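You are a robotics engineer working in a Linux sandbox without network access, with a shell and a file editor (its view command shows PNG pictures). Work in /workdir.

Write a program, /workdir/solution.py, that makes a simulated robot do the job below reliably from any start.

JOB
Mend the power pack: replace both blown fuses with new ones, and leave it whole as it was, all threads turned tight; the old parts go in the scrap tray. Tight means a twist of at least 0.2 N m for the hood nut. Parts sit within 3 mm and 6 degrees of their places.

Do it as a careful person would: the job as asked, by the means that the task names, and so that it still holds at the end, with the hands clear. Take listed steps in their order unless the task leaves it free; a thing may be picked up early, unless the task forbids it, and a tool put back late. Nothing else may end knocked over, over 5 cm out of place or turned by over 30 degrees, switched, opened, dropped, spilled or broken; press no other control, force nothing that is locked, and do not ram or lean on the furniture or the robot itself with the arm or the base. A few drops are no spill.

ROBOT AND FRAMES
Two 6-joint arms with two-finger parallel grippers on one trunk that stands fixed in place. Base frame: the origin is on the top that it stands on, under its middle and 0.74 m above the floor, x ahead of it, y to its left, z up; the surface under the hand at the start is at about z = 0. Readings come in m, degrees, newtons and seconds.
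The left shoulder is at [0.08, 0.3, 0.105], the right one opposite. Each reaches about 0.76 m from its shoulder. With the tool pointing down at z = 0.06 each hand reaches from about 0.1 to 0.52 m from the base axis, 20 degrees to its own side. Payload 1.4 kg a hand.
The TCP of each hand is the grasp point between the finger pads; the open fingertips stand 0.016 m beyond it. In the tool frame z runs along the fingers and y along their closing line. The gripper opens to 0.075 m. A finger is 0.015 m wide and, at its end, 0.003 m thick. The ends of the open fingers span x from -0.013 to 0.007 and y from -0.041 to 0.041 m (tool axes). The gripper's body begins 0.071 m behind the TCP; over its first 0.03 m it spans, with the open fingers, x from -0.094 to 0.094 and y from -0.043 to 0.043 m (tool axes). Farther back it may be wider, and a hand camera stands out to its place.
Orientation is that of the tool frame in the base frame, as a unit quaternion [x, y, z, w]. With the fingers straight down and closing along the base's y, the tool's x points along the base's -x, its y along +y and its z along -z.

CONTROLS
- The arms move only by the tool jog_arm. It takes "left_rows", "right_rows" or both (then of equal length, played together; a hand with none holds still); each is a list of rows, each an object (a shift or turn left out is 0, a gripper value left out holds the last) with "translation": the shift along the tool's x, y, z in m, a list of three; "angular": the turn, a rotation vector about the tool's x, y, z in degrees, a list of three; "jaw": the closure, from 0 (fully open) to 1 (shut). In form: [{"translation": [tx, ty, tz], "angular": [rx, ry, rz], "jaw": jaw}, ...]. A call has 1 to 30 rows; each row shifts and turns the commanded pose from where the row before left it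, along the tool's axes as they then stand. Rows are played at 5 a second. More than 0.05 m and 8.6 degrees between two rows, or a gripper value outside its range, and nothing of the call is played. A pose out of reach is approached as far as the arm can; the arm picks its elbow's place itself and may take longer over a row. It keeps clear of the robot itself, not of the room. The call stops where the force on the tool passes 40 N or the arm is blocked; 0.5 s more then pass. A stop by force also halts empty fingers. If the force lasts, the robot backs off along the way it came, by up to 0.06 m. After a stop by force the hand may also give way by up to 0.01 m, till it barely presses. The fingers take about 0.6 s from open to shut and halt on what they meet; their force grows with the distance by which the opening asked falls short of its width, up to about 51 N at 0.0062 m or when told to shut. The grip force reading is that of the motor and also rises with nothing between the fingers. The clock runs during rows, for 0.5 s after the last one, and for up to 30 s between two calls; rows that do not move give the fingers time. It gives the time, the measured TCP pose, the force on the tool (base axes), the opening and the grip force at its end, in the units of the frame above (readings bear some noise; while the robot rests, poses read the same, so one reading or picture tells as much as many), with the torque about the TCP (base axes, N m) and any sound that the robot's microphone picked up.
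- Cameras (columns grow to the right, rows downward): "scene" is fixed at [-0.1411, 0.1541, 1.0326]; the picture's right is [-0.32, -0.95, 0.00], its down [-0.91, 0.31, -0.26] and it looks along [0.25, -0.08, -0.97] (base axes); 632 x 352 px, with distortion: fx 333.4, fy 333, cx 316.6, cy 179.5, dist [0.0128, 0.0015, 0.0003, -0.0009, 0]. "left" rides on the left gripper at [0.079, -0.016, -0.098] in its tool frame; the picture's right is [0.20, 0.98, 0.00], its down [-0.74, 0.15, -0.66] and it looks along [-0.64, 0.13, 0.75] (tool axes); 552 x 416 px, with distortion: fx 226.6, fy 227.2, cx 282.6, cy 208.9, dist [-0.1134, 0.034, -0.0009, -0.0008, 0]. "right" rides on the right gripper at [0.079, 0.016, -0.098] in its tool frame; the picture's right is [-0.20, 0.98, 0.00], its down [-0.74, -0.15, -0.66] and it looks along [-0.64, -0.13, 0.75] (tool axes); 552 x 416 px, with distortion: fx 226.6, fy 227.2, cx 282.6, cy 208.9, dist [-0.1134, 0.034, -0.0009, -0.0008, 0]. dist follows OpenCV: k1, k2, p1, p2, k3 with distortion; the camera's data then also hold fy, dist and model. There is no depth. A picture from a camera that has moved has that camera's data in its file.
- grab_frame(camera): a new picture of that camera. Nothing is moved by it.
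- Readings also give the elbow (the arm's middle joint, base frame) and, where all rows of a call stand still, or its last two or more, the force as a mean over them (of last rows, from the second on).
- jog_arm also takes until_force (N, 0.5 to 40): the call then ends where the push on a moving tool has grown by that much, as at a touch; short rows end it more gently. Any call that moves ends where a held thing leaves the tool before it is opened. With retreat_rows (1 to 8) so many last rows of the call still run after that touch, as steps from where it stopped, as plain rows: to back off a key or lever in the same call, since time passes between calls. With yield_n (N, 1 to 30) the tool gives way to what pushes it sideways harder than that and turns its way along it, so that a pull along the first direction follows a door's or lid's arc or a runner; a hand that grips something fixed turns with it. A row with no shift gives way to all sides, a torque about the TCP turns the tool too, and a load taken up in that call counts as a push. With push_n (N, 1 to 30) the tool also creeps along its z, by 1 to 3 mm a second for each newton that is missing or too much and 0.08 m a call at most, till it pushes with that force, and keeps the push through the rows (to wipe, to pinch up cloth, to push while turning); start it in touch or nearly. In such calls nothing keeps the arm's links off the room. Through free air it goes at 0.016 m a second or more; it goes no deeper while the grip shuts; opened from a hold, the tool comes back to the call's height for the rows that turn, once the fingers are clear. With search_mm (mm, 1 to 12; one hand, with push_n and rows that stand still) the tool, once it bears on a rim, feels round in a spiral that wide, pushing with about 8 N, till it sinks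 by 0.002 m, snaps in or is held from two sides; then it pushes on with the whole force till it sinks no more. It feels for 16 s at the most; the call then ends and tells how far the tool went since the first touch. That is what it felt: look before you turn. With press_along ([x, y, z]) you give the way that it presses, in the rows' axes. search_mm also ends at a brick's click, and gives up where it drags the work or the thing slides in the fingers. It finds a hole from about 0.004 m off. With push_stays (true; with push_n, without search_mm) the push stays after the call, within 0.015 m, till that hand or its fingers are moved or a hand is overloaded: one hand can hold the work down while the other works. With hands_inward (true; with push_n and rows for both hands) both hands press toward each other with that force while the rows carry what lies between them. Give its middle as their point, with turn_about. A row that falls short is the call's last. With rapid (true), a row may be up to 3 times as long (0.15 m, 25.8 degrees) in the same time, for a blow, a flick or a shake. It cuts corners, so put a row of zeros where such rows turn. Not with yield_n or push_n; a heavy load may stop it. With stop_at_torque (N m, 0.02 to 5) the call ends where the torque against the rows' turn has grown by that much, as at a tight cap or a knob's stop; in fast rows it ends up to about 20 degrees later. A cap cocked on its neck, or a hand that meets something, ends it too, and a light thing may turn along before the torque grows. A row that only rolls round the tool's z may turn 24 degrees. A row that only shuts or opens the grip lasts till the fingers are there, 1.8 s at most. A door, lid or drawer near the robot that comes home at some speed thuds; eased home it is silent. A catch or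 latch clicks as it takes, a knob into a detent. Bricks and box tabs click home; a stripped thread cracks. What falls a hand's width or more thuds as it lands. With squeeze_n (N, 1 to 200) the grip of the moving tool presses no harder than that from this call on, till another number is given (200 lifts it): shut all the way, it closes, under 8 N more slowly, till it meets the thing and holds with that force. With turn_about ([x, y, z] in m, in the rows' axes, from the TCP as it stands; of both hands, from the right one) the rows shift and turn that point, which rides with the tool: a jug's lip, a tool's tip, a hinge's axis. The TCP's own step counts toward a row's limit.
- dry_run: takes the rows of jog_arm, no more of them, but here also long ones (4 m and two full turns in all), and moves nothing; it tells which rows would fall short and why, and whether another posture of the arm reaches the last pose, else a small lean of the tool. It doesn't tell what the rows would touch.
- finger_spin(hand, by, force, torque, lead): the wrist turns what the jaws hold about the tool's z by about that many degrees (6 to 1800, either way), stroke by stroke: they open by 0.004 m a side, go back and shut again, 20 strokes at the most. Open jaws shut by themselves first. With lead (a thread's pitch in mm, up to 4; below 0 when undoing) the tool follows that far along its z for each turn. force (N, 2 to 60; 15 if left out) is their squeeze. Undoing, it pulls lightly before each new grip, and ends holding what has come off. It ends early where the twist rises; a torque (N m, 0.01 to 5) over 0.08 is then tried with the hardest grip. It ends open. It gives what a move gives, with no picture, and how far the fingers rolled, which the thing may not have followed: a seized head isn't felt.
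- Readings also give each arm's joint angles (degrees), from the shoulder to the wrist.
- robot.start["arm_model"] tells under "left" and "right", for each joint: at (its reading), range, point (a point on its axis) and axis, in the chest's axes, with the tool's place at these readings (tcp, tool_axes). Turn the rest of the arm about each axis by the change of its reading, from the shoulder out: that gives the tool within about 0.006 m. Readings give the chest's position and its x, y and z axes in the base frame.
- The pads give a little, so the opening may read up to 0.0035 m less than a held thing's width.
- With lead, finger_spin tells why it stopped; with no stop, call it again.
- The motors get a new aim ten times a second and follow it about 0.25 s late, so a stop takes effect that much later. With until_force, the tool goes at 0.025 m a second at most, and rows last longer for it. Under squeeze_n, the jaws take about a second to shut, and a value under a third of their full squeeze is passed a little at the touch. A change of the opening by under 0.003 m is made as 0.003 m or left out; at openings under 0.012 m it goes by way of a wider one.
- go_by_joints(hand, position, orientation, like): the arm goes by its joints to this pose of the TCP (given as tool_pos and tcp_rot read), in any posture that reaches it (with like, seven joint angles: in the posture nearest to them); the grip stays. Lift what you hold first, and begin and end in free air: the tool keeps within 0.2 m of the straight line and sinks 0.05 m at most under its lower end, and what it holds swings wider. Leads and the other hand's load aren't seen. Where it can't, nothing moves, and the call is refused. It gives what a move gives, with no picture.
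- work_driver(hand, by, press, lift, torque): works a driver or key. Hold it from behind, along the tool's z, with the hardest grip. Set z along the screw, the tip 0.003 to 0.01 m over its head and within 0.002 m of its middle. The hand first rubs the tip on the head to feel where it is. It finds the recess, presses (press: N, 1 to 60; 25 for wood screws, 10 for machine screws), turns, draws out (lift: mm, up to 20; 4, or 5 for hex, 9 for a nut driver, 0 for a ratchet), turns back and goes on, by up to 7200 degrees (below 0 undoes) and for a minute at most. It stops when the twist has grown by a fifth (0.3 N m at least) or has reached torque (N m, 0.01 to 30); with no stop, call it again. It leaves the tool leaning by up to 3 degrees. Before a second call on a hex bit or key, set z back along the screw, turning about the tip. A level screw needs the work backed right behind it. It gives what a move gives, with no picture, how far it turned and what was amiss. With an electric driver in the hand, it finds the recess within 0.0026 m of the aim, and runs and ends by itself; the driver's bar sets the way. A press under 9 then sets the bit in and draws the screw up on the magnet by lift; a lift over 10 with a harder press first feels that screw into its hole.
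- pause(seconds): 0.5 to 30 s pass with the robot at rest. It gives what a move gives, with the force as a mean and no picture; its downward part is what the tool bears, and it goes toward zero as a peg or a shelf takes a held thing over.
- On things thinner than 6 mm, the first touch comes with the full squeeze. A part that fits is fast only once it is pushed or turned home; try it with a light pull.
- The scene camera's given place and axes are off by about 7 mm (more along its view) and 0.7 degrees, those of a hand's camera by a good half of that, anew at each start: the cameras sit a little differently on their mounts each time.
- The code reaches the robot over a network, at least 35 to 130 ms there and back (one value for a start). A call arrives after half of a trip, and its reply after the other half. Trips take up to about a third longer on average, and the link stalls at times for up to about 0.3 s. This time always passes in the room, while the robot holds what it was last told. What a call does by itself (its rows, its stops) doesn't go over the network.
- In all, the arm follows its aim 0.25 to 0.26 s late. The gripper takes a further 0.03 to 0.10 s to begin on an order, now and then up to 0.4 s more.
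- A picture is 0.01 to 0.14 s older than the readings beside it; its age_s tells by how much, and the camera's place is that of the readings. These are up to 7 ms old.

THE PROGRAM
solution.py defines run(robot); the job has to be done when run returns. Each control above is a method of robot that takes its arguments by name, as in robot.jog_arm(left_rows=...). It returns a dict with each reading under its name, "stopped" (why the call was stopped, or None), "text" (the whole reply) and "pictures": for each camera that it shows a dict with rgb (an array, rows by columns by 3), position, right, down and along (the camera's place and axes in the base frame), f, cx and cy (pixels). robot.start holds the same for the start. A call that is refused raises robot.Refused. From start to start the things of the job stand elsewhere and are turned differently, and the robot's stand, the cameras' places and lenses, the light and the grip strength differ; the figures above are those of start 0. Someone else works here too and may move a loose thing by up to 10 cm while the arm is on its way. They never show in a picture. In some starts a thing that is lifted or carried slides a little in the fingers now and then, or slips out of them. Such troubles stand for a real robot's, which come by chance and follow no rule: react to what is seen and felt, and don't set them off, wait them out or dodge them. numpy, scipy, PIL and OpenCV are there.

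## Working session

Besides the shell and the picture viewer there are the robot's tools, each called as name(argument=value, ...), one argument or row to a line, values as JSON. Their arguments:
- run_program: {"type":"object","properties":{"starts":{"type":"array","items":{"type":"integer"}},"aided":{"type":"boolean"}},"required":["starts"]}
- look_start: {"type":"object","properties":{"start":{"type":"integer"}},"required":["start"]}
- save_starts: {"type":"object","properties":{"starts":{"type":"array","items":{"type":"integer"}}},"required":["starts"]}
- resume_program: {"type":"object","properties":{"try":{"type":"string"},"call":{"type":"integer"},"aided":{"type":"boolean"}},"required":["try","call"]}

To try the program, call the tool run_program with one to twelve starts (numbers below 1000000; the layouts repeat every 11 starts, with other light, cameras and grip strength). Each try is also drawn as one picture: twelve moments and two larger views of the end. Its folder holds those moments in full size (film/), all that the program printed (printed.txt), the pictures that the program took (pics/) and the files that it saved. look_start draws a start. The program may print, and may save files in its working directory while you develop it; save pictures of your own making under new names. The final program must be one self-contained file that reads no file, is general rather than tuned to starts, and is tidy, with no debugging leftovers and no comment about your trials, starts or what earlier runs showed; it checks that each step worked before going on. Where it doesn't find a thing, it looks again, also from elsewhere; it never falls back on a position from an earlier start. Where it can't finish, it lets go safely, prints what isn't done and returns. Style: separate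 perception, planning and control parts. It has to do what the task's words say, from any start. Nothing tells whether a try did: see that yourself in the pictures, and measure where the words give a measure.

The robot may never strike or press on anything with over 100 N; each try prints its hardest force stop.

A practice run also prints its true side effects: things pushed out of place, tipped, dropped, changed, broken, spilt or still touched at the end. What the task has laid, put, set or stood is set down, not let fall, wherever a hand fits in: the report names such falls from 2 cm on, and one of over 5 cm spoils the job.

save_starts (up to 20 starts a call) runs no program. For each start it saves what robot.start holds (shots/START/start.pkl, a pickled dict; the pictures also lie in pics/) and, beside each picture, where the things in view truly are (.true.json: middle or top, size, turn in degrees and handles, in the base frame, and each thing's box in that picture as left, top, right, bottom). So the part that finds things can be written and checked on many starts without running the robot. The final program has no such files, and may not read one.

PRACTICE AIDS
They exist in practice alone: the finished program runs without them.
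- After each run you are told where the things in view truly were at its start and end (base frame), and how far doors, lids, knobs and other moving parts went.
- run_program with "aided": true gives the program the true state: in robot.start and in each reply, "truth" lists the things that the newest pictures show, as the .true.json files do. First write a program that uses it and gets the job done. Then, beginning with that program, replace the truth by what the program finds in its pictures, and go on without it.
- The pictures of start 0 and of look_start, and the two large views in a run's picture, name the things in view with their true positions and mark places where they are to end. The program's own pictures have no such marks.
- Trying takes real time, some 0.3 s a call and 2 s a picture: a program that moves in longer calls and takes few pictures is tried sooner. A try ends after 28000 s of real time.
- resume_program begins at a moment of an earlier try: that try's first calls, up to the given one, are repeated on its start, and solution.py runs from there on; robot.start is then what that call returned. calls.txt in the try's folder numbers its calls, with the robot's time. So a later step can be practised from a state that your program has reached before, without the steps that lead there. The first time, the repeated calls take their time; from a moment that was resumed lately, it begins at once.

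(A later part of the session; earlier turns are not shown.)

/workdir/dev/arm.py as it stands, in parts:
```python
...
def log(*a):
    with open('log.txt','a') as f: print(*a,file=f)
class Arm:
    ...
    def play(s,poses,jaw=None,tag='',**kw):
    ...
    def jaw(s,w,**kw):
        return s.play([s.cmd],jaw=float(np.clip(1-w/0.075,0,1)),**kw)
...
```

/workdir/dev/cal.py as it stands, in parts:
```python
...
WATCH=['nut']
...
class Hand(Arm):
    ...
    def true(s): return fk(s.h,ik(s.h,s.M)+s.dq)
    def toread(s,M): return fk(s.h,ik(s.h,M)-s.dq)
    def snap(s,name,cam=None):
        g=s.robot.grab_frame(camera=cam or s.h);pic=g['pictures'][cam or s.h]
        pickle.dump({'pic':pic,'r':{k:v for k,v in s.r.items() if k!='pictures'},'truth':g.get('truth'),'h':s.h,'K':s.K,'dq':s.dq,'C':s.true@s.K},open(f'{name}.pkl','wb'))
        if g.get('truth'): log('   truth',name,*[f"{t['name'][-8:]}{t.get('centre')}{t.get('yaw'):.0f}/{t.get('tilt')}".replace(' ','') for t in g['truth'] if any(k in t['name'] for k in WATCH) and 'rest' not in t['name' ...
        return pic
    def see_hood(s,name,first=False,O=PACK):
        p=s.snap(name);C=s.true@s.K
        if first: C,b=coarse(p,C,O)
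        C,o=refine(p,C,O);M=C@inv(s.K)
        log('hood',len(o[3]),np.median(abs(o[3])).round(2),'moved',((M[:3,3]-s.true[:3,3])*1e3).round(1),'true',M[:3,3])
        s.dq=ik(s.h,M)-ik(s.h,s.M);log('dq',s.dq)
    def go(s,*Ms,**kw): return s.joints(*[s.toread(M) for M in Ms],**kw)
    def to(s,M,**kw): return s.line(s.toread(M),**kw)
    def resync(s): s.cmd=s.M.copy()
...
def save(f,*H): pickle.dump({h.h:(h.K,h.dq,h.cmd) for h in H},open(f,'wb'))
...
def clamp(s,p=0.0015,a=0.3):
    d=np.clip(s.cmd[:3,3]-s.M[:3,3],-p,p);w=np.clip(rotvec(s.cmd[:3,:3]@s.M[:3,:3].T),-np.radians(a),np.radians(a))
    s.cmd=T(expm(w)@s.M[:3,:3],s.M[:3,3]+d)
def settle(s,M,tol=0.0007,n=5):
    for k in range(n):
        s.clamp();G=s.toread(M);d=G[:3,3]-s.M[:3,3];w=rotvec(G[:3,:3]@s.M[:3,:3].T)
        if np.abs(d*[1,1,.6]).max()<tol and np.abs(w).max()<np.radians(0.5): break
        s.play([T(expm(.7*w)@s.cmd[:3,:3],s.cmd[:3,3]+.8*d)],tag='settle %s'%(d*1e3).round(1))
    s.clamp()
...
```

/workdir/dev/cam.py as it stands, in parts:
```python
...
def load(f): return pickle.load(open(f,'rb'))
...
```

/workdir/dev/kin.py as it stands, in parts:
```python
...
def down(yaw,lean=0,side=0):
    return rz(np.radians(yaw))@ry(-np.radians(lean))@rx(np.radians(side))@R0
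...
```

```bash
cd /workdir; cat runs/021_start6/log.txt | cut -c1-300
```

```text
taken
[ 0.1343 -0.1328  0.106 ]
[562.6]  r p [ 0.1359 -0.1258  0.1099] cmd-p [-0.5 -0.5  0. ] [-0. -0.  1.] q [ 52.7 -21.8 125.6  74.   89.7  91.8] F [-0.4  0.6 -0.2] T [0.02, -0.04, 0.01] w 0.0394 0.0  
[564.7]  r p [ 0.1338 -0.1256  0.11  ] cmd-p [-0.7 -0.3 -0.6] [-0.1 -0.1  1.3] q [ 70.8 -11.  117.6  71.2  89.5 -18.1] F [2.1 3.2 1.4] T [0.0, -0.01, -0.04] w 0.0394 0.0  
[566.1]  r p [ 0.1328 -0.126   0.1091] cmd-p [0.3 0.1 0.3] [ 0.  -0.2  0.3] q [ 70.9 -11.1 117.8  71.1  89.4 -18. ] F [0.6 0.6 0.9] T [-0.1, 0.13, -0.02] w 0.0247 29.8  
[566.9] fine r p [ 0.1332 -0.1262  0.109 ] cmd-p [-0.1  0.3 -0.6] [ 0.  -0.3 -1. ] q [ 70.6 -11.1 117.8  71.1  89.2 -17.6] F [3.  2.  1.6] T [-0.05, 0.12, 0.17] w 0.0247 29.5  
   truth f ackhood[0.136,-0.06,0.082]-89/0 hoodnut[0.258,0.044,0.007]-5/0 hoodnut[0.136,-0.133,0.097]-139/0 chassis[0.136,-0.061,0.051]-90/0
[567.8] fine r p [ 0.1334 -0.1263  0.1091] cmd-p [-0.2  0.4 -0.7] [ 0.  -0.1 -1.5] q [ 70.1 -11.  117.8  71.   89.4 -15.6] F [0.3 1.3 1.3] T [0.0, 0.13, 0.13] w 0.0247 29.7  
   truth f ackhood[0.136,-0.06,0.082]-89/0 hoodnut[0.258,0.044,0.007]-5/0 hoodnut[0.136,-0.133,0.097]-140/0 chassis[0.136,-0.061,0.051]-90/0
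[568.6] fine r p [ 0.1335 -0.1265  0.109 ] cmd-p [-0.2  0.6 -0.6] [ 0.  -0.1 -1.7] q [ 69.6 -10.9 117.8  71.   89.5 -13.4] F [0.  2.5 0.6] T [-0.04, 0.07, 0.31] w 0.0247 29.1  
   truth f ackhood[0.136,-0.06,0.082]-89/0 hoodnut[0.258,0.044,0.007]-5/0 hoodnut[0.136,-0.133,0.097]-141/0 chassis[0.136,-0.061,0.051]-90/0
[569.5] fine r p [ 0.1333 -0.1265  0.1089] cmd-p [ 0.   0.6 -0.5] [ 0.1 -0.1 -2.3] q [ 69.2 -10.8 117.7  71.   89.4 -11.3] F [-0.4 -0.3  0.3] T [0.08, 0.06, 0.18] w 0.0245 29.1  
   truth f ackhood[0.136,-0.06,0.082]-89/0 hoodnut[0.258,0.044,0.007]-5/0 hoodnut[0.136,-0.133,0.097]-143/0 chassis[0.136,-0.061,0.051]-90/0
[570.3] fine r p [ 0.1333 -0.1265  0.1089] cmd-p [ 0.1  0.6 -0.5] [ 0.2 -0.1 -2.5] q [ 68.7 -10.5 117.5  71.1  89.4  -8.9] F [ 0.3  0.6 -0.1] T [-0.05, 0.19, 0.24] w 0.0247 29.4  
   truth f ackhood[0.136,-0.06,0.082]-89/0 hoodnut[0.258,0.044,0.007]-5/0 hoodnut[0.136,-0.133,0.097]-145/0 chassis[0.136,-0.061,0.051]-90/0
[571.2] fine r p [ 0.1333 -0.1267  0.1089] cmd-p [ 0.2  0.8 -0.4] [ 0.3 -0.  -2.5] q [ 68.1 -10.5 117.5  71.1  89.5  -6.6] F [ 0.1 -0.4 -0.5] T [0.0, 0.09, 0.27] w 0.0247 29.0  
   truth f ackhood[0.136,-0.06,0.082]-89/0 hoodnut[0.258,0.044,0.007]-5/0 hoodnut[0.136,-0.133,0.097]-147/0 chassis[0.136,-0.061,0.051]-90/0
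[572.0] fine r p [ 0.1332 -0.1272  0.1088] cmd-p [ 0.3  1.3 -0.3] [ 0.3 -0.2 -2.8] q [ 67.5 -10.5 117.5  71.1  89.3  -4.5] F [-0.3  0.5 -0.6] T [-0.02, 0.05, 0.28] w 0.0247 28.9  
   truth f ackhood[0.136,-0.06,0.082]-89/0 hoodnut[0.258,0.044,0.007]-5/0 hoodnut[0.136,-0.133,0.097]-149/0 chassis[0.136,-0.061,0.051]-90/0
[572.9] fine r p [ 0.1331 -0.1272  0.1087] cmd-p [ 0.5  1.3 -0.2] [ 0.1 -0.3 -1.5] q [ 66.7 -10.5 117.5  71.   89.3  -1. ] F [-0.6  1.   0.1] T [-0.12, -0.08, 0.1] w 0.0247 28.9  
   truth f ackhood[0.136,-0.06,0.082]-89/0 hoodnut[0.258,0.044,0.007]-5/0 hoodnut[0.136,-0.133,0.097]-153/0 chassis[0.136,-0.061,0.051]-90/0
[573.7] fine r p [ 0.1331 -0.1271  0.1087] cmd-p [ 0.6  1.2 -0.2] [ 0.1 -0.4 -1.4] q [ 66.1 -10.5 117.6  71.   89.2   1.4] F [-0.8  0.5  0.3] T [-0.01, 0.0, 0.14] w 0.0247 29.5  
   truth f ackhood[0.136,-0.06,0.082]-89/0 hoodnut[0.258,0.044,0.007]-5/0 hoodnut[0.136,-0.133,0.097]-156/0 chassis[0.136,-0.061,0.051]-90/0
[574.6] fine r p [ 0.1333 -0.1273  0.1087] cmd-p [ 0.4  1.4 -0.2] [ 0.1 -0.3 -1.3] q [ 65.5 -10.5 117.6  71.   89.3   3.9] F [-0.5  1.8 -0.1] T [0.13, -0.08, 0.16] w 0.0247 29.4  
   truth f ackhood[0.136,-0.06,0.082]-89/0 hoodnut[0.258,0.044,0.007]-5/0 hoodnut[0.136,-0.133,0.097]-159/0 chassis[0.136,-0.061,0.051]-90/0
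[575.4] fine r p [ 0.133  -0.1271  0.1086] cmd-p [ 0.8  1.2 -0.1] [ 0.2 -0.4 -1.7] q [ 64.9 -10.6 117.6  71.1  89.2   6. ] F [-1.3 -0.8  0.4] T [0.14, -0.01, 0.15] w 0.0247 29.4  
   truth f ackhood[0.136,-0.06,0.082]-89/0 hoodnut[0.258,0.044,0.007]-5/0 hoodnut[0.136,-0.133,0.097]-162/0 chassis[0.136,-0.061,0.051]-90/0
[576.3] fine r p [ 0.133  -0.1272  0.1087] cmd-p [ 0.9  1.3 -0.1] [-0.1 -0.4 -1.8] q [ 64.4 -10.8 117.8  70.9  89.1   8.4] F [0.1 0.1 1. ] T [0.0, -0.09, 0.17] w 0.0247 29.1  
   truth f ackhood[0.136,-0.06,0.082]-89/0 hoodnut[0.258,0.044,0.007]-5/0 hoodnut[0.136,-0.133,0.097]-165/0 chassis[0.136,-0.061,0.051]-90/0
[577.2] fine r p [ 0.1328 -0.1273  0.1087] cmd-p [ 1.1  1.4 -0.1] [ 0.  -0.5 -1.5] q [ 63.7 -10.9 117.9  71.   89.1  11. ] F [-3.4 -1.2 -0.7] T [0.04, -0.33, 0.31] w 0.0247 29.6  
   truth f ackhood[0.136,-0.06,0.082]-89/0 hoodnut[0.258,0.044,0.007]-5/0 hoodnut[0.136,-0.133,0.097]-168/0 chassis[0.136,-0.061,0.051]-90/0
[578.1] fine r p [ 0.1331 -0.1272  0.1087] cmd-p [ 0.9  1.3 -0.1] [-0.2 -0.3 -2.2] q [ 63.3 -11.1 118.   70.9  89.1  12.9] F [-0.5 -1.4  0.3] T [0.12, 0.04, 0.23] w 0.0247 29.9  
   truth f ackhood[0.136,-0.06,0.082]-89/0 hoodnut[0.258,0.044,0.007]-5/0 hoodnut[0.136,-0.133,0.097]-169/0 chassis[0.136,-0.061,0.051]-90/0
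[578.9] fine r p [ 0.1331 -0.1273  0.1086] cmd-p [1.  1.4 0. ] [-0.  -0.4 -2.1] q [ 62.7 -11.1 118.1  71.   89.1  15.4] F [-0.4 -0.8 -1.1] T [0.2, 0.04, 0.19] w 0.0248 30.6  
   truth f ackhood[0.136,-0.06,0.082]-89/0 hoodnut[0.258,0.044,0.007]-5/0 hoodnut[0.136,-0.133,0.097]-170/0 chassis[0.136,-0.061,0.051]-90/0
[579.8] fine r p [ 0.1331 -0.1269  0.1087] cmd-p [ 1.1  1.  -0. ] [-0.1 -0.4 -2.1] q [ 62.2 -11.3 118.2  71.   89.1  17.8] F [-1.2  1.   1.3] T [0.04, -0.06, 0.31] w 0.0248 29.9  
   truth f ackhood[0.136,-0.06,0.082]-89/0 hoodnut[0.258,0.044,0.007]-5/0 hoodnut[0.136,-0.133,0.097]-171/0 chassis[0.136,-0.061,0.051]-90/0
[580.6] fine r p [ 0.1339 -0.1266  0.1087] cmd-p [ 0.3  0.7 -0. ] [-0.2 -0.6 -2.4] q [ 61.4 -11.3 118.2  71.   88.9  19.9] F [-1.2  1.5  0.5] T [-0.05, -0.08, 0.28] w 0.0248 31.3  
   truth f ackhood[0.136,-0.06,0.082]-89/0 hoodnut[0.258,0.044,0.007]-5/0 hoodnut[0.136,-0.133,0.097]-171/0 chassis[0.136,-0.061,0.051]-90/0
[581.5] fine r p [ 0.1343 -0.1261  0.1088] cmd-p [-0.   0.2 -0.1] [-0.3 -0.1 -2. ] q [ 61.  -11.7 118.5  70.8  89.2  22.9] F [0.4 1.1 1.2] T [0.01, 0.01, 0.21] w 0.025 31.0  
   truth f ackhood[0.136,-0.06,0.082]-89/0 hoodnut[0.258,0.044,0.007]-5/0 hoodnut[0.136,-0.133,0.097]-171/0 chassis[0.136,-0.061,0.051]-90/0
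[582.3] fine r p [ 0.1345 -0.1257  0.1086] cmd-p [-0.1 -0.2  0.2] [-0.1  0.1 -2. ] q [ 60.7 -11.7 118.5  70.9  89.5  25.5] F [-1.7  2.3  0.2] T [-0.14, -0.17, 0.22] w 0.0248 31.2  
   truth f ackhood[0.136,-0.06,0.082]-89/0 hoodnut[0.258,0.044,0.007]-5/0 hoodnut[0.136,-0.133,0.097]-171/0 chassis[0.136,-0.061,0.051]-90/0
```

```bash
cd /workdir; tail -3 runs/021_start6/calls.txt; cat > solution.py <<'E'
import sys; sys.path.insert(0,'/workdir/dev')
from cal import *
import cal
cal.WATCH[:]=['nut','chassis','hood']
def run(robot):
    R=Hand(robot,'right','/workdir/runs/021_start6/s11.p');R.resync()
    c=R.true[:3,3].copy();log(c)
    R.jaw(0.04);R.clamp()
    R.play([R.toread(T(down(y),c+[0,0,0.001])) for y in np.linspace(35,120,6)[1:]],rapid=True);R.clamp()
    R.jaw(0,squeeze_n=200);R.clamp()
    for y in np.arange(118,30,-2):
        R.to(T(down(y),c),ang=5,tag='fine');R.snap('f')
E
```

```text
498 581.6 s grab_frame
499 582.3 s jog_arm
500 582.4 s grab_frame
```

resume_program(
  try="021_start6",
  call=500,
  aided=true,
)

```text
start 6: the program ran to its end; ended at 623 s after 91 calls; force stops 0; side effects: pp hood is still touched; pp nut1 is still touched; picture: runs/022_start6/film.png
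truly, at the start (base frame, m): power pack hood middle [0.135, -0.06, 0.082], turned -90.0 degrees; new fuse middle [0.0, 0.2, 0.005], turned 114.0 degrees; new fuse middle [0.1, 0.066, 0.005], turned 141.0 degrees; hood nut middle [0.135, 0.012, 0.097], turned -90.0 degrees; scrap tray top [0.19, 0.155, 0.004], turned -90.0 degrees; scrap tray middle [0.19, 0.155, 0.011], turned -90.0 degrees; power pack leaflet middle [0.454, -0.019, 0.133], turned -76.0 degrees; nail brush middle [0.46, 0.62, 0.137], turned -10.0 degrees; power pack chassis middle [0.135, -0.06, 0.051], turned -90.0 degrees; fuse rest middle [0.065, 0.145, 0.011], turned -90.0 degrees; cross screwdriver middle [0.62, 0.64, 0.135], turned -70.0 degrees
truly, at the end (base frame, m): power pack hood middle [0.136, -0.06, 0.082], turned -89.0 degrees; new fuse middle [0.0, 0.2, 0.005], turned 114.0 degrees; new fuse middle [0.1, 0.066, 0.005], turned 141.0 degrees; hood nut middle [0.258, 0.044, 0.007], turned -5.0 degrees; hood nut middle [0.136, -0.133, 0.097], turned 121.0 degrees; scrap tray top [0.19, 0.155, 0.004], turned -90.0 degrees; power pack chassis middle [0.135, -0.061, 0.051], turned -90.0 degrees; scrap tray middle [0.19, 0.155, 0.011], turned -90.0 degrees; fuse rest middle [0.065, 0.145, 0.011], turned -90.0 degrees; power pack leaflet middle [0.454, -0.019, 0.133], turned -76.0 degrees; nail brush middle [0.46, 0.62, 0.137], turned -10.0 degrees
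```

```bash
cd /workdir; python3 - <<'E'
import re
L=open('runs/022_start6/log.txt').read().split('\n')
for a,b in zip(L,L[1:]):
    if 'fine' in a:
        print(re.sub(r'\s+',' ',a[a.index('cmd-p'):]),'|',re.sub(r'hoodnut\[0.258[^ ]*','',b[11:]))
E
```

```text
cmd-p [-1.1 0.6 -0.9] [-0. -0.1 -0.6] q [ 75.7 -13.8 120. 71.7 89.5 -43.1] F [-0.3 0.7 2.9] T [0.06, 0.08, 0.01] w 0.0245 51.2  | ackhood[0.136,-0.06,0.082]-89/0  hoodnut[0.136,-0.133,0.097]-171/0 chassis[0.136,-0.061,0.051]-90/0
cmd-p [-1. 0.4 -0.9] [-0.2 0.2 -1.5] q [ 75.7 -13.7 119.9 71.5 89.6 -42. ] F [ 0.1 -0.9 0.5] T [0.02, 0.19, 0.1] w 0.0245 51.4  | ackhood[0.136,-0.06,0.082]-89/0  hoodnut[0.136,-0.133,0.097]-171/0 chassis[0.136,-0.061,0.051]-90/0
cmd-p [-1. 0.4 -0.8] [-0.2 0.2 -2.2] q [ 75.4 -13.7 119.9 71.4 89.5 -40.9] F [-0.5 0.6 1.5] T [-0.15, -0.05, 0.19] w 0.0245 51.1  | ackhood[0.136,-0.06,0.082]-89/0  hoodnut[0.136,-0.133,0.097]-172/0 chassis[0.136,-0.061,0.051]-90/0
cmd-p [-1.1 0.6 -0.9] [-0.1 0.4 -2.1] q [ 75.2 -13.4 119.7 71.4 89.7 -39.1] F [0.5 0.2 0.1] T [-0.16, 0.21, 0.17] w 0.0245 51.0  | ackhood[0.136,-0.06,0.082]-89/0  hoodnut[0.136,-0.133,0.097]-174/0 chassis[0.136,-0.061,0.051]-90/0
cmd-p [-0.7 0.5 -0.9] [ 0. 0.2 -1.8] q [ 74.9 -13. 119.4 71.5 89.7 -37.1] F [0.9 1.3 1.8] T [0.05, 0.19, 0.3] w 0.0245 51.0  | ackhood[0.136,-0.06,0.082]-89/0  hoodnut[0.136,-0.133,0.097]-175/0 chassis[0.136,-0.061,0.051]-90/0
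cmd-p [-0.9 0.8 -0.8] [ 0.1 0.3 -2. ] q [ 74.6 -12.9 119.3 71.4 89.8 -35.6] F [1.4 0. 0. ] T [-0.26, 0.38, 0.15] w 0.0243 51.4  | ackhood[0.136,-0.06,0.082]-89/0  hoodnut[0.136,-0.133,0.097]-176/0 chassis[0.136,-0.061,0.051]-90/0
cmd-p [-0.9 0.8 -0.7] [-0. 0.3 -2.4] q [ 74.3 -12.8 119.2 71.3 89.8 -34.3] F [ 0. -0.7 -0.3] T [-0.29, 0.28, 0.15] w 0.0243 50.5  | ackhood[0.136,-0.06,0.082]-89/0  hoodnut[0.136,-0.133,0.097]-178/0 chassis[0.136,-0.061,0.051]-90/0
cmd-p [-0.6 0.8 -0.7] [-0. 0.3 -2.6] q [ 74.1 -12.7 119.1 71.2 89.7 -32.7] F [ 2. -2. 0.] T [-0.12, 0.41, 0.24] w 0.0243 51.4  | ackhood[0.136,-0.06,0.082]-89/0  hoodnut[0.136,-0.133,0.097]-180/0 chassis[0.136,-0.061,0.051]-90/0
cmd-p [-0.9 1.2 -0.9] [-0.2 0.3 -2.6] q [ 73.6 -12.6 119.1 71.1 89.7 -31.1] F [ 1.1 -0.1 0.5] T [-0.07, 0.25, 0.21] w 0.0243 50.8  | ackhood[0.136,-0.06,0.082]-89/0  hoodnut[0.136,-0.133,0.097]179/0 chassis[0.136,-0.061,0.051]-90/0
cmd-p [-0.6 1.1 -0.9] [-0.1 -0. -2.1] q [ 73.1 -12.3 118.8 71.2 89.4 -29.2] F [-1.1 1.4 1.2] T [-0.03, -0.07, 0.25] w 0.0243 50.9  | ackhood[0.136,-0.06,0.082]-89/0  hoodnut[0.136,-0.133,0.097]177/0 chassis[0.136,-0.061,0.051]-90/0
cmd-p [-0.5 1. -0.8] [ 0. 0.3 -2.6] q [ 73. -12.1 118.7 71.2 89.7 -27.7] F [ 1.4 -0.9 0.1] T [-0.09, 0.29, 0.22] w 0.0243 50.8  | ackhood[0.136,-0.06,0.082]-89/0  hoodnut[0.136,-0.133,0.097]177/0 chassis[0.136,-0.061,0.051]-90/0
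cmd-p [-0.3 1.3 -0.8] [ 0.1 0.2 -2.5] q [ 72.6 -12. 118.6 71.2 89.6 -26.1] F [0.3 2. 0.8] T [-0.23, 0.03, 0.25] w 0.0243 51.2  | ackhood[0.136,-0.06,0.082]-89/0  hoodnut[0.136,-0.133,0.097]175/0 chassis[0.136,-0.061,0.051]-90/0
cmd-p [-0.5 1.2 -0.7] [-0.1 0.2 -2.7] q [ 72.2 -11.9 118.6 71.1 89.6 -24.7] F [ 0.4 -1.2 0.1] T [-0.07, 0.31, 0.37] w 0.0243 50.5  | ackhood[0.136,-0.06,0.082]-89/0  hoodnut[0.136,-0.133,0.097]174/0 chassis[0.136,-0.061,0.051]-90/0
cmd-p [-0.4 1.3 -0.8] [-0.1 0.2 -2.6] q [ 71.9 -11.9 118.5 71. 89.6 -22.9] F [1.4 0.4 0.1] T [-0.26, 0.28, 0.17] w 0.0243 51.1  | ackhood[0.136,-0.06,0.082]-89/0  hoodnut[0.136,-0.133,0.097]171/0 chassis[0.136,-0.061,0.051]-90/0
cmd-p [-0.2 1.3 -0.7] [-0.2 0.3 -2.6] q [ 71.5 -11.8 118.5 70.9 89.6 -21.3] F [ 1.2 -0.1 1. ] T [-0.2, 0.27, 0.22] w 0.0243 50.9  | ackhood[0.136,-0.06,0.082]-89/0  hoodnut[0.136,-0.133,0.097]170/0 chassis[0.136,-0.061,0.051]-90/0
cmd-p [-0.2 1.3 -0.7] [ 0.1 0.1 -2.4] q [ 71.1 -11.3 118.1 71.2 89.6 -19.5] F [0.8 1.2 1.6] T [-0.18, 0.12, 0.24] w 0.0243 51.0  | ackhood[0.136,-0.06,0.082]-89/0  hoodnut[0.136,-0.133,0.097]168/0 chassis[0.136,-0.061,0.051]-90/0
cmd-p [-0.2 1.3 -0.6] [ 0.2 0.1 -2.7] q [ 70.8 -11.2 118. 71.1 89.6 -18. ] F [-0.7 -0.8 -0.6] T [-0.06, 0.06, 0.23] w 0.0243 51.2  | ackhood[0.136,-0.06,0.082]-89/0  hoodnut[0.136,-0.133,0.097]166/0 chassis[0.136,-0.061,0.051]-90/0
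cmd-p [-0.1 1.3 -0.8] [ 0. 0.1 -2.5] q [ 70.4 -11.3 118. 71. 89.6 -16.2] F [-0.9 1.3 0. ] T [0.0, -0.17, 0.35] w 0.0243 51.2  | ackhood[0.136,-0.06,0.082]-89/0  hoodnut[0.136,-0.133,0.097]164/0 chassis[0.136,-0.061,0.051]-90/0
cmd-p [-0.1 1.5 -0.7] [ 0.1 0.1 -3.7] q [ 70.3 -11.3 118. 71. 89.6 -15.7] F [-1.6 0.8 -0.8] T [-0.06, -0.07, 0.52] w 0.0243 50.7  | ackhood[0.136,-0.06,0.082]-89/0  hoodnut[0.136,-0.133,0.097]164/0 chassis[0.136,-0.061,0.051]-90/0
cmd-p [ 0.1 1.7 -0.5] [-0. 0.1 -3.1] q [ 69.7 -11.3 118.1 71. 89.5 -13.6] F [ 1.3 -0.5 0. ] T [-0.01, 0.32, 0.34] w 0.0245 51.0  | ackhood[0.136,-0.06,0.082]-89/0  hoodnut[0.136,-0.133,0.097]162/0 chassis[0.136,-0.061,0.051]-90/0
cmd-p [ 0.1 1.6 -0.3] [-0.1 0. -2.8] q [ 69.3 -11.2 118. 70.9 89.4 -11.7] F [ 0.8 -0.8 0.4] T [0.01, 0.08, 0.24] w 0.0245 51.0  | ackhood[0.136,-0.06,0.082]-89/0  hoodnut[0.136,-0.133,0.097]160/0 chassis[0.136,-0.061,0.051]-90/0
cmd-p [ 0.3 1.6 -0.3] [-0.2 0.1 -2.6] q [ 68.9 -11.2 118. 70.8 89.5 -9.9] F [-0.1 -1.6 -0.1] T [-0.14, 0.12, 0.24] w 0.0245 51.1  | ackhood[0.136,-0.06,0.082]-89/0  hoodnut[0.136,-0.133,0.097]158/0 chassis[0.136,-0.061,0.051]-90/0
cmd-p [ 0.3 1.5 -0.2] [-0.2 0.3 -2.5] q [ 68.6 -11.2 118. 70.7 89.5 -8.1] F [-1. -0.1 -0.1] T [-0.13, 0.13, 0.22] w 0.0245 51.3  | ackhood[0.136,-0.06,0.082]-89/0  hoodnut[0.136,-0.133,0.097]156/0 chassis[0.136,-0.061,0.051]-90/0
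cmd-p [ 0.3 1.5 -0.4] [ 0.1 -0. -3.5] q [ 68.4 -10.8 117.8 71. 89.5 -7.3] F [-0.1 1.4 1.9] T [-0.06, 0.02, 0.44] w 0.0245 51.4  | ackhood[0.136,-0.06,0.082]-89/0  hoodnut[0.136,-0.133,0.097]155/0 chassis[0.136,-0.061,0.051]-90/0
cmd-p [ 0.6 2.1 -0.3] [ 0.2 -0.1 -3. ] q [ 67.9 -10.8 117.7 71.1 89.4 -5.4] F [-0.5 -1.5 0.3] T [0.13, 0.3, 0.32] w 0.0245 50.9  | ackhood[0.136,-0.06,0.082]-89/0  hoodnut[0.136,-0.133,0.097]153/0 chassis[0.135,-0.061,0.051]-90/0
cmd-p [ 0.6 1.7 -0.4] [ 0.1 -0.1 -3.9] q [ 67.6 -10.8 117.7 71. 89.4 -4.5] F [-0.9 0.4 0. ] T [0.15, 0.07, 0.5] w 0.0245 51.0  | ackhood[0.136,-0.06,0.082]-89/0  hoodnut[0.136,-0.133,0.097]152/0 chassis[0.135,-0.061,0.051]-90/0
cmd-p [ 0.6 1.8 -0.3] [ 0.1 -0.1 -4.4] q [ 67.4 -10.8 117.8 71. 89.4 -3.4] F [-1. 0.7 3.7] T [0.07, -0.03, 0.63] w 0.0245 51.1  | ackhood[0.136,-0.06,0.082]-89/0  hoodnut[0.136,-0.133,0.097]152/0 chassis[0.135,-0.061,0.051]-90/0
cmd-p [ 0.9 2.1 -0.2] [ 0.1 -0.2 -4.1] q [ 66.8 -10.8 117.8 71.1 89.3 -1.4] F [-1. 0.2 0.3] T [-0.07, -0.24, 0.56] w 0.0247 51.5  | ackhood[0.136,-0.06,0.082]-89/0  hoodnut[0.136,-0.133,0.097]152/0 chassis[0.135,-0.061,0.051]-90/0
cmd-p [ 1. 2.1 -0. ] [ 0.1 -0.2 -2.8] q [ 66.3 -10.8 117.8 71. 89.3 1.2] F [-1.2 -1. 0.3] T [0.07, 0.0, 0.33] w 0.0248 50.6  | ackhood[0.136,-0.06,0.082]-89/0  hoodnut[0.136,-0.133,0.097]151/0 chassis[0.135,-0.061,0.051]-90/0
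cmd-p [ 1.1 2.2 -0. ] [ 0.1 -0.2 -2.2] q [ 65.8 -10.8 117.8 71. 89.3 3.4] F [-1.4 -1.6 -0.5] T [0.22, 0.02, 0.22] w 0.0248 51.2  | ackhood[0.136,-0.06,0.082]-89/0  hoodnut[0.136,-0.133,0.097]148/0 chassis[0.135,-0.061,0.051]-90/0
cmd-p [ 1.2 2.2 -0. ] [ 0.1 -0.3 -2.5] q [ 65.4 -10.8 117.8 71.1 89.2 4.8] F [-3.6 -1.4 0.2] T [0.0, -0.4, 0.34] w 0.0248 51.4  | ackhood[0.136,-0.06,0.082]-89/0  hoodnut[0.136,-0.133,0.097]146/0 chassis[0.135,-0.061,0.051]-90/0
cmd-p [1.1 2. 0. ] [ 0.1 -0.2 -2.4] q [ 65. -10.8 117.8 71. 89.3 6.5] F [-0.4 2.3 1. ] T [-0.1, -0.22, 0.34] w 0.0248 51.4  | ackhood[0.136,-0.06,0.082]-89/0  hoodnut[0.136,-0.133,0.097]144/0 chassis[0.135,-0.061,0.051]-90/0
cmd-p [1.4 2. 0. ] [ 0.1 -0.2 -2.4] q [ 64.7 -10.9 117.9 71.1 89.2 8.1] F [0.2 4.1 0.6] T [-0.13, -0.04, 0.26] w 0.0248 50.9  | ackhood[0.136,-0.06,0.082]-89/0  hoodnut[0.136,-0.133,0.097]142/0 chassis[0.135,-0.061,0.051]-90/0
cmd-p [1.3 1.9 0. ] [ 0. -0.3 -2.5] q [ 64.3 -10.9 117.9 71. 89.2 9.7] F [-1.4 0.3 1. ] T [0.01, -0.07, 0.23] w 0.0248 51.4  | ackhood[0.136,-0.06,0.082]-89/0  hoodnut[0.136,-0.133,0.097]140/0 chassis[0.135,-0.061,0.051]-90/0
cmd-p [1.3 1.8 0. ] [ 0. -0.3 -2.3] q [ 63.9 -11. 118. 71. 89.2 11.4] F [-0.9 1.5 1.2] T [-0.16, -0.15, 0.24] w 0.0248 50.9  | ackhood[0.136,-0.06,0.082]-89/0  hoodnut[0.136,-0.133,0.097]138/0 chassis[0.135,-0.061,0.051]-90/0
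cmd-p [1.5 1.8 0.1] [ 0.1 -0.3 -2.2] q [ 63.5 -11. 118. 71.1 89.2 13.1] F [-1.6 0.7 0.4] T [0.14, -0.12, 0.21] w 0.0248 51.7  | ackhood[0.136,-0.06,0.082]-89/0  hoodnut[0.136,-0.133,0.097]136/0 chassis[0.135,-0.061,0.051]-90/0
cmd-p [1.6 1.8 0.1] [ 0.1 -0.4 -2.5] q [ 63.1 -11. 118.1 71.1 89.1 14.4] F [0. 0.3 1.1] T [0.01, -0.27, 0.23] w 0.0248 50.7  | ackhood[0.136,-0.06,0.082]-89/0  hoodnut[0.136,-0.133,0.097]135/0 chassis[0.135,-0.061,0.051]-90/0
cmd-p [1.6 1.7 0.2] [ 0.1 -0.4 -2.5] q [ 62.8 -11.1 118.1 71.2 89.1 16.2] F [-1.2 0.3 0.5] T [0.16, -0.14, 0.23] w 0.0248 51.0  | ackhood[0.136,-0.06,0.082]-89/0  hoodnut[0.136,-0.133,0.097]132/0 chassis[0.135,-0.061,0.051]-90/0
cmd-p [1.7 1.7 0.1] [ 0. -0.4 -2.5] q [ 62.4 -11.3 118.3 71.1 89.1 17.7] F [-1.2 0.6 1.2] T [0.07, -0.09, 0.23] w 0.0248 51.2  | ackhood[0.136,-0.06,0.082]-89/0  hoodnut[0.136,-0.133,0.097]131/0 chassis[0.135,-0.061,0.051]-90/0
cmd-p [1.8 1.6 0.2] [ 0. -0.4 -2.8] q [ 62.1 -11.4 118.4 71. 89.1 19.2] F [-0.1 1.8 2. ] T [-0.11, -0.19, 0.28] w 0.0248 50.3  | ackhood[0.136,-0.06,0.082]-89/0  hoodnut[0.136,-0.133,0.097]129/0 chassis[0.135,-0.061,0.051]-90/0
cmd-p [1.7 1.6 0.3] [ 0. -0.4 -2.7] q [ 61.7 -11.5 118.5 71.1 89.1 20.9] F [-1.1 1.2 0.9] T [-0.06, -0.09, 0.26] w 0.0248 50.4  | ackhood[0.136,-0.06,0.082]-89/0  hoodnut[0.136,-0.133,0.097]127/0 chassis[0.135,-0.061,0.051]-90/0
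cmd-p [2. 1.5 0.2] [-0.1 -0.4 -2.2] q [ 61.3 -11.8 118.7 71. 89.1 22.9] F [-0.2 3.5 2.1] T [-0.26, -0.07, 0.31] w 0.0248 51.3  | ackhood[0.136,-0.06,0.082]-89/0  hoodnut[0.136,-0.133,0.097]125/0 chassis[0.135,-0.061,0.051]-90/0
cmd-p [2. 1.6 0.3] [ 0. -0.4 -2.6] q [ 61. -11.8 118.7 71.2 89.1 24.2] F [-0.9 0.3 0. ] T [0.12, -0.14, 0.26] w 0.0248 51.1  | ackhood[0.136,-0.06,0.082]-89/0  hoodnut[0.136,-0.133,0.097]123/0 chassis[0.135,-0.061,0.051]-90/0
cmd-p [2.6 1.5 0. ] [ 0.1 -0.5 -2.5] q [ 60.6 -11.9 118.8 71.2 89. 26. ] F [-3.7 -1.1 -1.1] T [-0.03, -0.3, 0.35] w 0.0248 50.5  | ackhood[0.136,-0.06,0.082]-89/0  hoodnut[0.136,-0.133,0.097]121/0 chassis[0.135,-0.061,0.051]-90/0
```

```bash
cd /workdir; cat runs/010_start6/solution.py; cat runs/011_start6/solution.py;  head -40 runs/010_start6/log.txt | cut -c1-250; python3 - <<'E'
import pickle
d=pickle.load(open('runs/022_start6/f.pkl','rb'))
for t in d['truth']: print(t)
print(d['r']['text'])
E
```

```text
import sys; sys.path.insert(0,'/workdir/dev')
from cal import *
import cal
cal.WATCH[:]=['nut','chassis']
def run(robot):
    L=Hand(robot,'left','/workdir/runs/008_start6/s1.p');L.resync()
    c=np.array([0.135,0.012,0.113]);pitch=0.001
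    y0=20;A,B=-185,45
    for k in range(14):
        L.resync()
        L.play([L.toread(T(down(y),c)) for y in np.linspace(y0,A,12)[1:]],jaw=1-0.040/0.075,rapid=True)
        L.jaw(0,squeeze_n=30)
        L.play([L.toread(T(down(y),c+[0,0,pitch*(y-A)/360])) for y in np.linspace(A,B,16)[1:]],rapid=True);y0=B
        c=c+[0,0,pitch*(B-A)/360]
        L.snap(f'b{k}')
        z0=L.M[2,3]
        L.shift([0,0,0.005],tag='pull')
        if L.M[2,3]-z0>0.003:
            L.snap(f'p{k}')
            L.shift([0,0,0.01],tag='pull');L.snap(f'q{k}')
            break
        L.shift([0,0,-0.005])
        L.jaw(0.04)
    save('s2.p',L)
import sys; sys.path.insert(0,'/workdir/dev')
from cal import *
import cal
cal.WATCH[:]=['nut','chassis','hood']
def mk(robot,h,start):
    H=Hand.__new__(Hand);Arm.__init__(H,robot,h);s=load(f'/workdir/shots/{start}/start.pkl');p=s['pictures'][h]
    H.dq=np.zeros(6);H.K=calib_mount(p,s[h+'_grip_width'],inv(read_pose(s,h))@campose(p));return H
def run(robot):
    L=Hand(robot,'left','/workdir/runs/010_start6/s2.p');L.resync()
    R=mk(robot,'right',6)
    L.shift([0,0,0.02])
    L.go(T(down(-80),[0.135,0.03,0.15]),T(down(-80),[0.26,0.04,0.13]))
    L.to(T(down(-80),[0.26,0.04,0.03]));L.snap('n0')
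    L.shift([0,0,-0.02],until_force=3,step=0.004);L.snap('n1');L.resync()
    L.jaw(0.045);L.shift([0,0,0.12]);L.snap('n2')
    L.go(T(down(-30),[0.22,0.27,0.15]))
    R.to(T(down(0),[0.25,-0.3,0.16]))
    R.go(T(down(80),[0.135,-0.125,0.15]),jaw=1-0.045/0.075)
    R.see_hood('r0',True)
    R.to(T(down(80),[0.135,-0.132,0.13]));R.see_hood('r1')
    c=np.array([0.135,-0.132,0.109]);pitch=0.001
    R.to(T(down(80),c));R.see_hood('r2')
    y0=80;A,B=-50,180
    for k in range(14):
        R.resync()
        R.play([R.toread(T(down(y),c)) for y in np.linspace(y0,A,12)[1:]],jaw=1-0.040/0.075,rapid=True)
        R.jaw(0,squeeze_n=30)
        R.play([R.toread(T(down(y),c+[0,0,pitch*(y-A)/360])) for y in np.linspace(A,B,14)[1:]],rapid=True);y0=B
        c=c+[0,0,pitch*(B-A)/360]
        if k>=8:
            R.snap(f'b{k}')
            z0=R.M[2,3]
            R.shift([0,0,0.005],tag='pull')
            if R.M[2,3]-z0>0.003: break
            R.shift([0,0,-0.005])
        R.jaw(0.04)
    R.shift([0,0,0.03]);R.snap('up')
    R.go(T(down(80),[0.135,-0.14,0.15]),T(down(60),[0.25,-0.17,0.13]))
    R.to(T(down(60),[0.25,-0.17,0.03]));R.snap('m0')
    R.shift([0,0,-0.02],until_force=3,step=0.004);R.snap('m1');R.resync()
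    R.jaw(0.045);R.shift([0,0,0.13]);R.snap('m2')
    R.go(T(down(90),[0.135,-0.06,0.15]));R.see_hood('h0',True)
    R.to(T(down(90),[0.135,-0.06,0.125]));R.see_hood('h1')
    save('s3.p',L,R)
[111.0]  l p [0.1378 0.0074 0.1183] cmd-p [ 1.1  4.  -1.8] [ 1.  -0.3 -0.2] q [  82.7    3.4  102.6   73.9   89.2 -105.5] F [-1.3  3.7 -2. ] T [-0.02, -0.02, 0.07] w 0.0401 0.0  
[112.3]  l p [0.1366 0.0116 0.1178] cmd-p [ 2.3 -0.2 -1.3] [-0.1 -0.3 -0.1] q [  82.9    3.3  102.7   74.8   89.4 -105.4] F [-0.1 -2.9  1. ] T [0.0, 0.01, -0.09] w 0.0245 28.7  
[115.9]  l p [0.1379 0.0178 0.1174] cmd-p [-1.3 -0.9  0.2] [-0.3  0.5  0.2] q [ 66.5   1.6 104.7  74.4  90.3 108. ] F [ 2.2 -2.   0.5] T [0.05, -0.01, -0.09] w 0.0245 28.1  
   truth b0 hoodnut[0.135,0.012,0.102]148/0 chassis[0.135,-0.06,0.051]-90/0
[116.8] pull l p [0.138  0.0179 0.1176] cmd-p [-1.4 -1.   5. ] [-0.4  0.6  0.2] q [ 66.5   1.6 104.5  74.6  90.3 108. ] F [ 1.3  0.2 -2.3] T [-0.12, 0.01, -0.05] w 0.0245 27.4  
[117.5]  l p [0.1385 0.018  0.1174] cmd-p [-1.9 -1.1  0.2] [-0.3  0.5  0.2] q [ 66.4   1.6 104.6  74.5  90.3 108. ] F [ 1.9 -2.2  1.4] T [0.11, -0.06, 0.04] w 0.0245 28.1  
[118.5]  l p [0.1368 0.0151 0.1176] cmd-p [-0.2  1.8  0. ] [0.5 0.1 0.2] q [ 66.6   1.5 104.8  73.9  89.7 108.1] F [ 0.3 -0.3  0. ] T [0.06, -0.04, 0.02] w 0.0403 0.0  
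[121.3]  l p [0.1387 0.0104 0.1186] cmd-p [ 0.2  1.1 -1.5] [ 0.2 -0.4 -0.1] q [  82.5    3.5  102.3   74.8   89.2 -105.7] F [ 0.2 -4.2  1.1] T [0.03, -0.02, 0.03] w 0.0403 0.0  
[122.6]  l p [0.1378 0.012  0.1188] cmd-p [ 1.1 -0.5 -1.7] [-0.2 -0.2 -0.1] q [  82.7    3.4  102.4   75.1   89.4 -105.5] F [ 0.2 -0.6  0. ] T [0.02, -0.09, 0.0] w 0.0248 28.7  
[126.2]  l p [0.1381 0.0178 0.1183] cmd-p [-1.6 -0.9 -0.1] [-0.1  0.1  0.2] q [ 66.2   1.7 104.4  74.7  89.8 107.7] F [ 1.4 -2.3  0.3] T [0.02, -0.12, -0.06] w 0.0248 29.1  
   truth b1 hoodnut[0.135,0.012,0.102]18/0 chassis[0.135,-0.06,0.051]-90/0
[127.1] pull l p [0.1377 0.0183 0.1185] cmd-p [-1.2 -1.4  4.7] [-0.4  0.1  0.2] q [ 66.3   1.7 104.4  74.9  89.9 107.8] F [ 1.7 -1.9 -3.2] T [0.01, -0.02, -0.02] w 0.0248 29.1  
[127.8]  l p [0.138  0.0175 0.1181] cmd-p [-1.5 -0.6  0.1] [-0.2  0.1  0.2] q [ 66.2   1.7 104.4  74.7  89.9 107.8] F [ 0.6 -0.5  2.2] T [0.05, -0.05, -0.01] w 0.0248 29.1  
[128.8]  l p [0.1366 0.0171 0.1182] cmd-p [-0.1 -0.2  0. ] [-0.2  0.2  0.2] q [ 66.6   1.7 104.4  74.7  90.  108. ] F [ 1.3 -0.5  1.1] T [0.04, -0.03, -0.01] w 0.04 0.0  
[131.6]  l p [0.1372 0.0092 0.1192] cmd-p [ 1.7  2.3 -1.5] [ 0.5 -0.7 -0.1] q [  82.6    3.4  102.2   74.8   88.8 -105.8] F [ 0.7 -2.7  1.5] T [0.03, -0.02, 0.03] w 0.04 0.0  
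[132.9]  l p [0.1366 0.0117 0.1192] cmd-p [ 2.3 -0.2 -1.5] [-0.1 -0.7 -0.2] q [  82.7    3.4  102.3   75.2   89.1 -105.5] F [-0.2 -1.1  1.2] T [0.11, 0.06, -0.01] w 0.0248 28.8  
[136.7]  l p [0.1382 0.0181 0.1184] cmd-p [-1.7 -1.2  0.5] [-0.2  0.2 -0.1] q [ 66.2   1.6 104.5  74.7  90.  107.9] F [-1.6  2.6 -0.5] T [0.06, -0.02, -0.06] w 0.0247 28.3  
   truth b2 hoodnut[0.135,0.012,0.103]-114/0 chassis[0.135,-0.06,0.051]-90/0
[137.6] pull l p [0.1378 0.0187 0.1187] cmd-p [-1.3 -1.8  5.2] [-0.3  0.3  0.1] q [ 66.3   1.6 104.4  74.9  90.  107.9] F [ 0.8  1.5 -4.5] T [0.01, 0.04, -0.05] w 0.0247 28.0  
[138.3]  l p [0.1381 0.0179 0.1185] cmd-p [-1.6 -1.   0.4] [-0.2  0.2 -0.1] q [ 66.3   1.6 104.5  74.7  90.  108. ] F [1.7 0.4 0.3] T [-0.04, 0.05, -0.02] w 0.0247 28.7  
[139.3]  l p [0.1353 0.0171 0.1189] cmd-p [ 1.2 -0.2 -0. ] [ 0.1 -0.2  0. ] q [ 66.5   1.6 104.5  74.8  89.4 108.1] F [-0.8 -0.3 -0.1] T [0.01, -0.06, -0.01] w 0.0398 0.0  
[142.2]  l p [0.1374 0.0095 0.1191] cmd-p [ 1.5  2.  -0.7] [ 0.3 -0.1 -0.1] q [  82.9    3.5  102.2   74.8   89.5 -105.4] F [ 0.9 -3.9  1.6] T [0.02, -0.03, 0.02] w 0.0398 0.0  
[143.5]  l p [0.1371 0.0119 0.1194] cmd-p [ 1.8 -0.4 -1. ] [-0.1 -0.4 -0.1] q [  82.8    3.3  102.4   75.2   89.3 -105.5] F [-0.1  0.5 -0.4] T [0.07, 0.06, -0.07] w 0.0245 28.5  
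[147.1]  l p [0.1382 0.0178 0.1194] cmd-p [-1.7 -0.8  0.1] [-0.2  0.1 -0.3] q [ 66.2   1.7 104.2  75.   89.8 108.1] F [-0.5  1.8 -1.6] T [0.01, -0.03, -0.04] w 0.0245 29.1  
   truth b3 hoodnut[0.135,0.012,0.104]117/1 chassis[0.135,-0.06,0.051]-90/0
[148.0] pull l p [0.138  0.0183 0.1231] cmd-p [-1.5 -1.3  1.4] [-0.3 -0.2 -0.3] q [ 66.1   1.7 103.3  76.   89.7 108. ] F [-0.1  0.3 -3.1] T [-0.02, -0.06, 0.03] w 0.0245 28.3  
   truth p3 hoodnut[0.134,0.012,0.108]117/0 chassis[0.135,-0.06,0.051]-90/0
[148.8] pull l p [0.1381 0.0178 0.1338] cmd-p [-1.6 -0.8  0.7] [-0.2 -0.  -0.2] q [ 66.1   1.7 100.9  78.4  89.7 108. ] F [ 1.2  0.6 -2.5] T [-0.04, -0.05, 0.0] w 0.0245 28.7  
   truth q3 hoodnut[0.134,0.011,0.119]117/1 chassis[0.135,-0.06,0.051]-90/0
{'name': 'power pack hood', 'centre': [0.136, -0.06, 0.082], 'size': [0.18, 0.12, 0.072], 'yaw': -89.0, 'tilt': 0, 'foot_top_z': [0.046, 0.118]}
{'name': 'new fuse', 'centre': [0.0, 0.2, 0.005], 'size': [0.038, 0.01, 0.01], 'yaw': 114.0, 'tilt': 0, 'foot_top_z': [0.0, 0.01]}
{'name': 'new fuse', 'centre': [0.1, 0.066, 0.005], 'size': [0.038, 0.01, 0.01], 'yaw': 141.0, 'tilt': 0, 'foot_top_z': [0.0, 0.01]}
{'name': 'hood nut', 'centre': [0.258, 0.044, 0.007], 'size': [0.026, 0.026, 0.014], 'yaw': -5.0, 'tilt': 0, 'foot_top_z': [0.0, 0.014]}
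{'name': 'hood nut', 'centre': [0.136, -0.133, 0.097], 'size': [0.026, 0.026, 0.014], 'yaw': 121.0, 'tilt': 0, 'foot_top_z': [0.09, 0.104]}
{'name': 'scrap tray', 'top': [0.19, 0.155, 0.004], 'size': [0.116, 0.086], 'yaw': -90.0}
{'name': 'power pack chassis', 'centre': [0.135, -0.061, 0.051], 'size': [0.18, 0.12, 0.101], 'yaw': -90.0, 'tilt': 0, 'foot_top_z': [0.0, 0.101]}
{'name': 'scrap tray', 'centre': [0.19, 0.155, 0.011], 'size': [0.13, 0.1, 0.022], 'yaw': -90.0, 'tilt': 0, 'foot_top_z': [0.0, 0.022]}
{'name': 'fuse rest', 'centre': [0.065, 0.145, 0.011], 'size': [0.06, 0.09, 0.022], 'yaw': -90.0, 'tilt': 0, 'foot_top_z': [0.0, 0.022]}
{'name': 'power pack leaflet', 'centre': [0.454, -0.019, 0.133], 'size': [0.42, 0.193, 0.265], 'yaw': -76.0, 'tilt': 0, 'foot_top_z': [0.0, 0.265]}
{'name': 'nail brush', 'centre': [0.46, 0.62, 0.137], 'size': [0.095, 0.036, 0.034], 'yaw': -10.0, 'tilt': 0, 'foot_top_z': [0.12, 0.154]}
t: 623.1
left_tool_pos: [0.2185, 0.2731, 0.1569]
left_tcp_rot: [0.284, 0.959, -0.005, -0.006]
left_force: [0.0, -0.4, 0.3]
left_ft_torque: [0.01, 0.03, -0.01]
left_grip_width: 0.0448
left_grasp_force: 0.1
left_joint angles: [14.1, -14.2, 0.0, 109.8, 85.1, 89.4, -18.9]
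left_elbow: [0.0169, 0.3109, 0.3609]
right_tool_pos: [0.1317, -0.1274, 0.1085]
right_tcp_rot: [-0.298, 0.954, 0.017, 0.006]
right_force: [-3.7, -1.1, -1.1]
right_ft_torque: [-0.03, -0.3, 0.35]
right_grip_width: 0.0248
right_grasp_force: 50.5
right_joint angles: [60.6, -11.9, 0.0, 118.8, 71.2, 89.0, 26.0]
right_elbow: [0.043, -0.33, 0.3631]
right joints allow a turn about the tool's z of: [90.0, -160.0]
chest position: [-0.0, 0.0, 0.1049]
chest axes: [[1.0, 0.0, 0.0], [0.0, 1.0, 0.0], [0.0, 0.0, 1.0]]
```

```bash
cd /workdir; cat > solution.py <<'E'
import sys; sys.path.insert(0,'/workdir/dev')
from cal import *
import cal
cal.WATCH[:]=['nut','chassis','hood']
def run(robot):
    R=Hand(robot,'right')
    R.to(T(down(0),[0.25,-0.3,0.16]))
    R.go(T(down(80),[0.135,-0.125,0.15]),jaw=1-0.045/0.075)
    R.see_hood('r0',True)
    R.to(T(down(80),[0.135,-0.132,0.13]));R.see_hood('r1')
    c=np.array([0.135,-0.132,0.109])
    R.to(T(down(60),c));R.see_hood('r2');R.settle(T(down(60),c))
    R.jaw(0,squeeze_n=200);R.clamp();save('s.p',R)
    for y in np.r_[np.arange(62,130,2),np.arange(130,-40,-2)]:
        R.to(T(down(y),c),ang=5,tag='fine')
        if y%6==0: R.snap('f')
E
cat > tq.py <<'E'
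import re,sys
L=open(sys.argv[1]+'/log.txt').read().split('\n')
for a,b in zip(L,L[1:]):
    if 'fine' in a:
        a=re.sub(r'\s+',' ',a[a.index('cmd-p'):]);m=re.findall(r'\[([^\]]*)\]',a)
        q=[float(x) for x in m[2].split()]
        print('%6.1f lag %5s Tz %6s'%(q[0]-q[5],m[1].split()[2],m[4].split(',')[2]),a[a.index(' w '):],re.findall(r'hoodnut\[0.13\d,-[^ ]*',b) if 'truth' in b else '')
E
```

```text
(no output)
```

run_program(
  starts=[6],
  aided=true,
)

```text
start 6: the program ran to its end; ended at 106 s after 168 calls; force stops 0; side effects: pp nut1 is still touched; picture: runs/023_start6/film.png
truly, at the start (base frame, m): power pack hood middle [0.135, -0.06, 0.082], turned -90.0 degrees; new fuse middle [0.0, 0.2, 0.005], turned 114.0 degrees; new fuse middle [0.1, 0.066, 0.005], turned 141.0 degrees; hood nut middle [0.135, 0.012, 0.097], turned -90.0 degrees; scrap tray top [0.19, 0.155, 0.004], turned -90.0 degrees; scrap tray middle [0.19, 0.155, 0.011], turned -90.0 degrees; power pack leaflet middle [0.454, -0.019, 0.133], turned -76.0 degrees; nail brush middle [0.46, 0.62, 0.137], turned -10.0 degrees; power pack chassis middle [0.135, -0.06, 0.051], turned -90.0 degrees; fuse rest middle [0.065, 0.145, 0.011], turned -90.0 degrees; cross screwdriver middle [0.62, 0.64, 0.135], turned -70.0 degrees
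truly, at the end (base frame, m): power pack hood middle [0.135, -0.06, 0.082], turned -90.0 degrees; new fuse middle [0.0, 0.2, 0.005], turned 114.0 degrees; new fuse middle [0.1, 0.066, 0.005], turned 141.0 degrees; hood nut middle [0.135, 0.012, 0.097], turned -90.0 degrees; hood nut middle [0.135, -0.132, 0.097], turned -128.0 degrees; scrap tray top [0.19, 0.155, 0.004], turned -90.0 degrees; power pack chassis middle [0.135, -0.06, 0.051], turned -90.0 degrees; scrap tray middle [0.19, 0.155, 0.011], turned -90.0 degrees; fuse rest middle [0.065, 0.145, 0.011], turned -90.0 degrees; power pack leaflet middle [0.454, -0.019, 0.133], turned -76.0 degrees; nail brush middle [0.46, 0.62, 0.137], turned -10.0 degrees; cross screwdriver middle [0.62, 0.64, 0.135], turned -70.0 degrees
```

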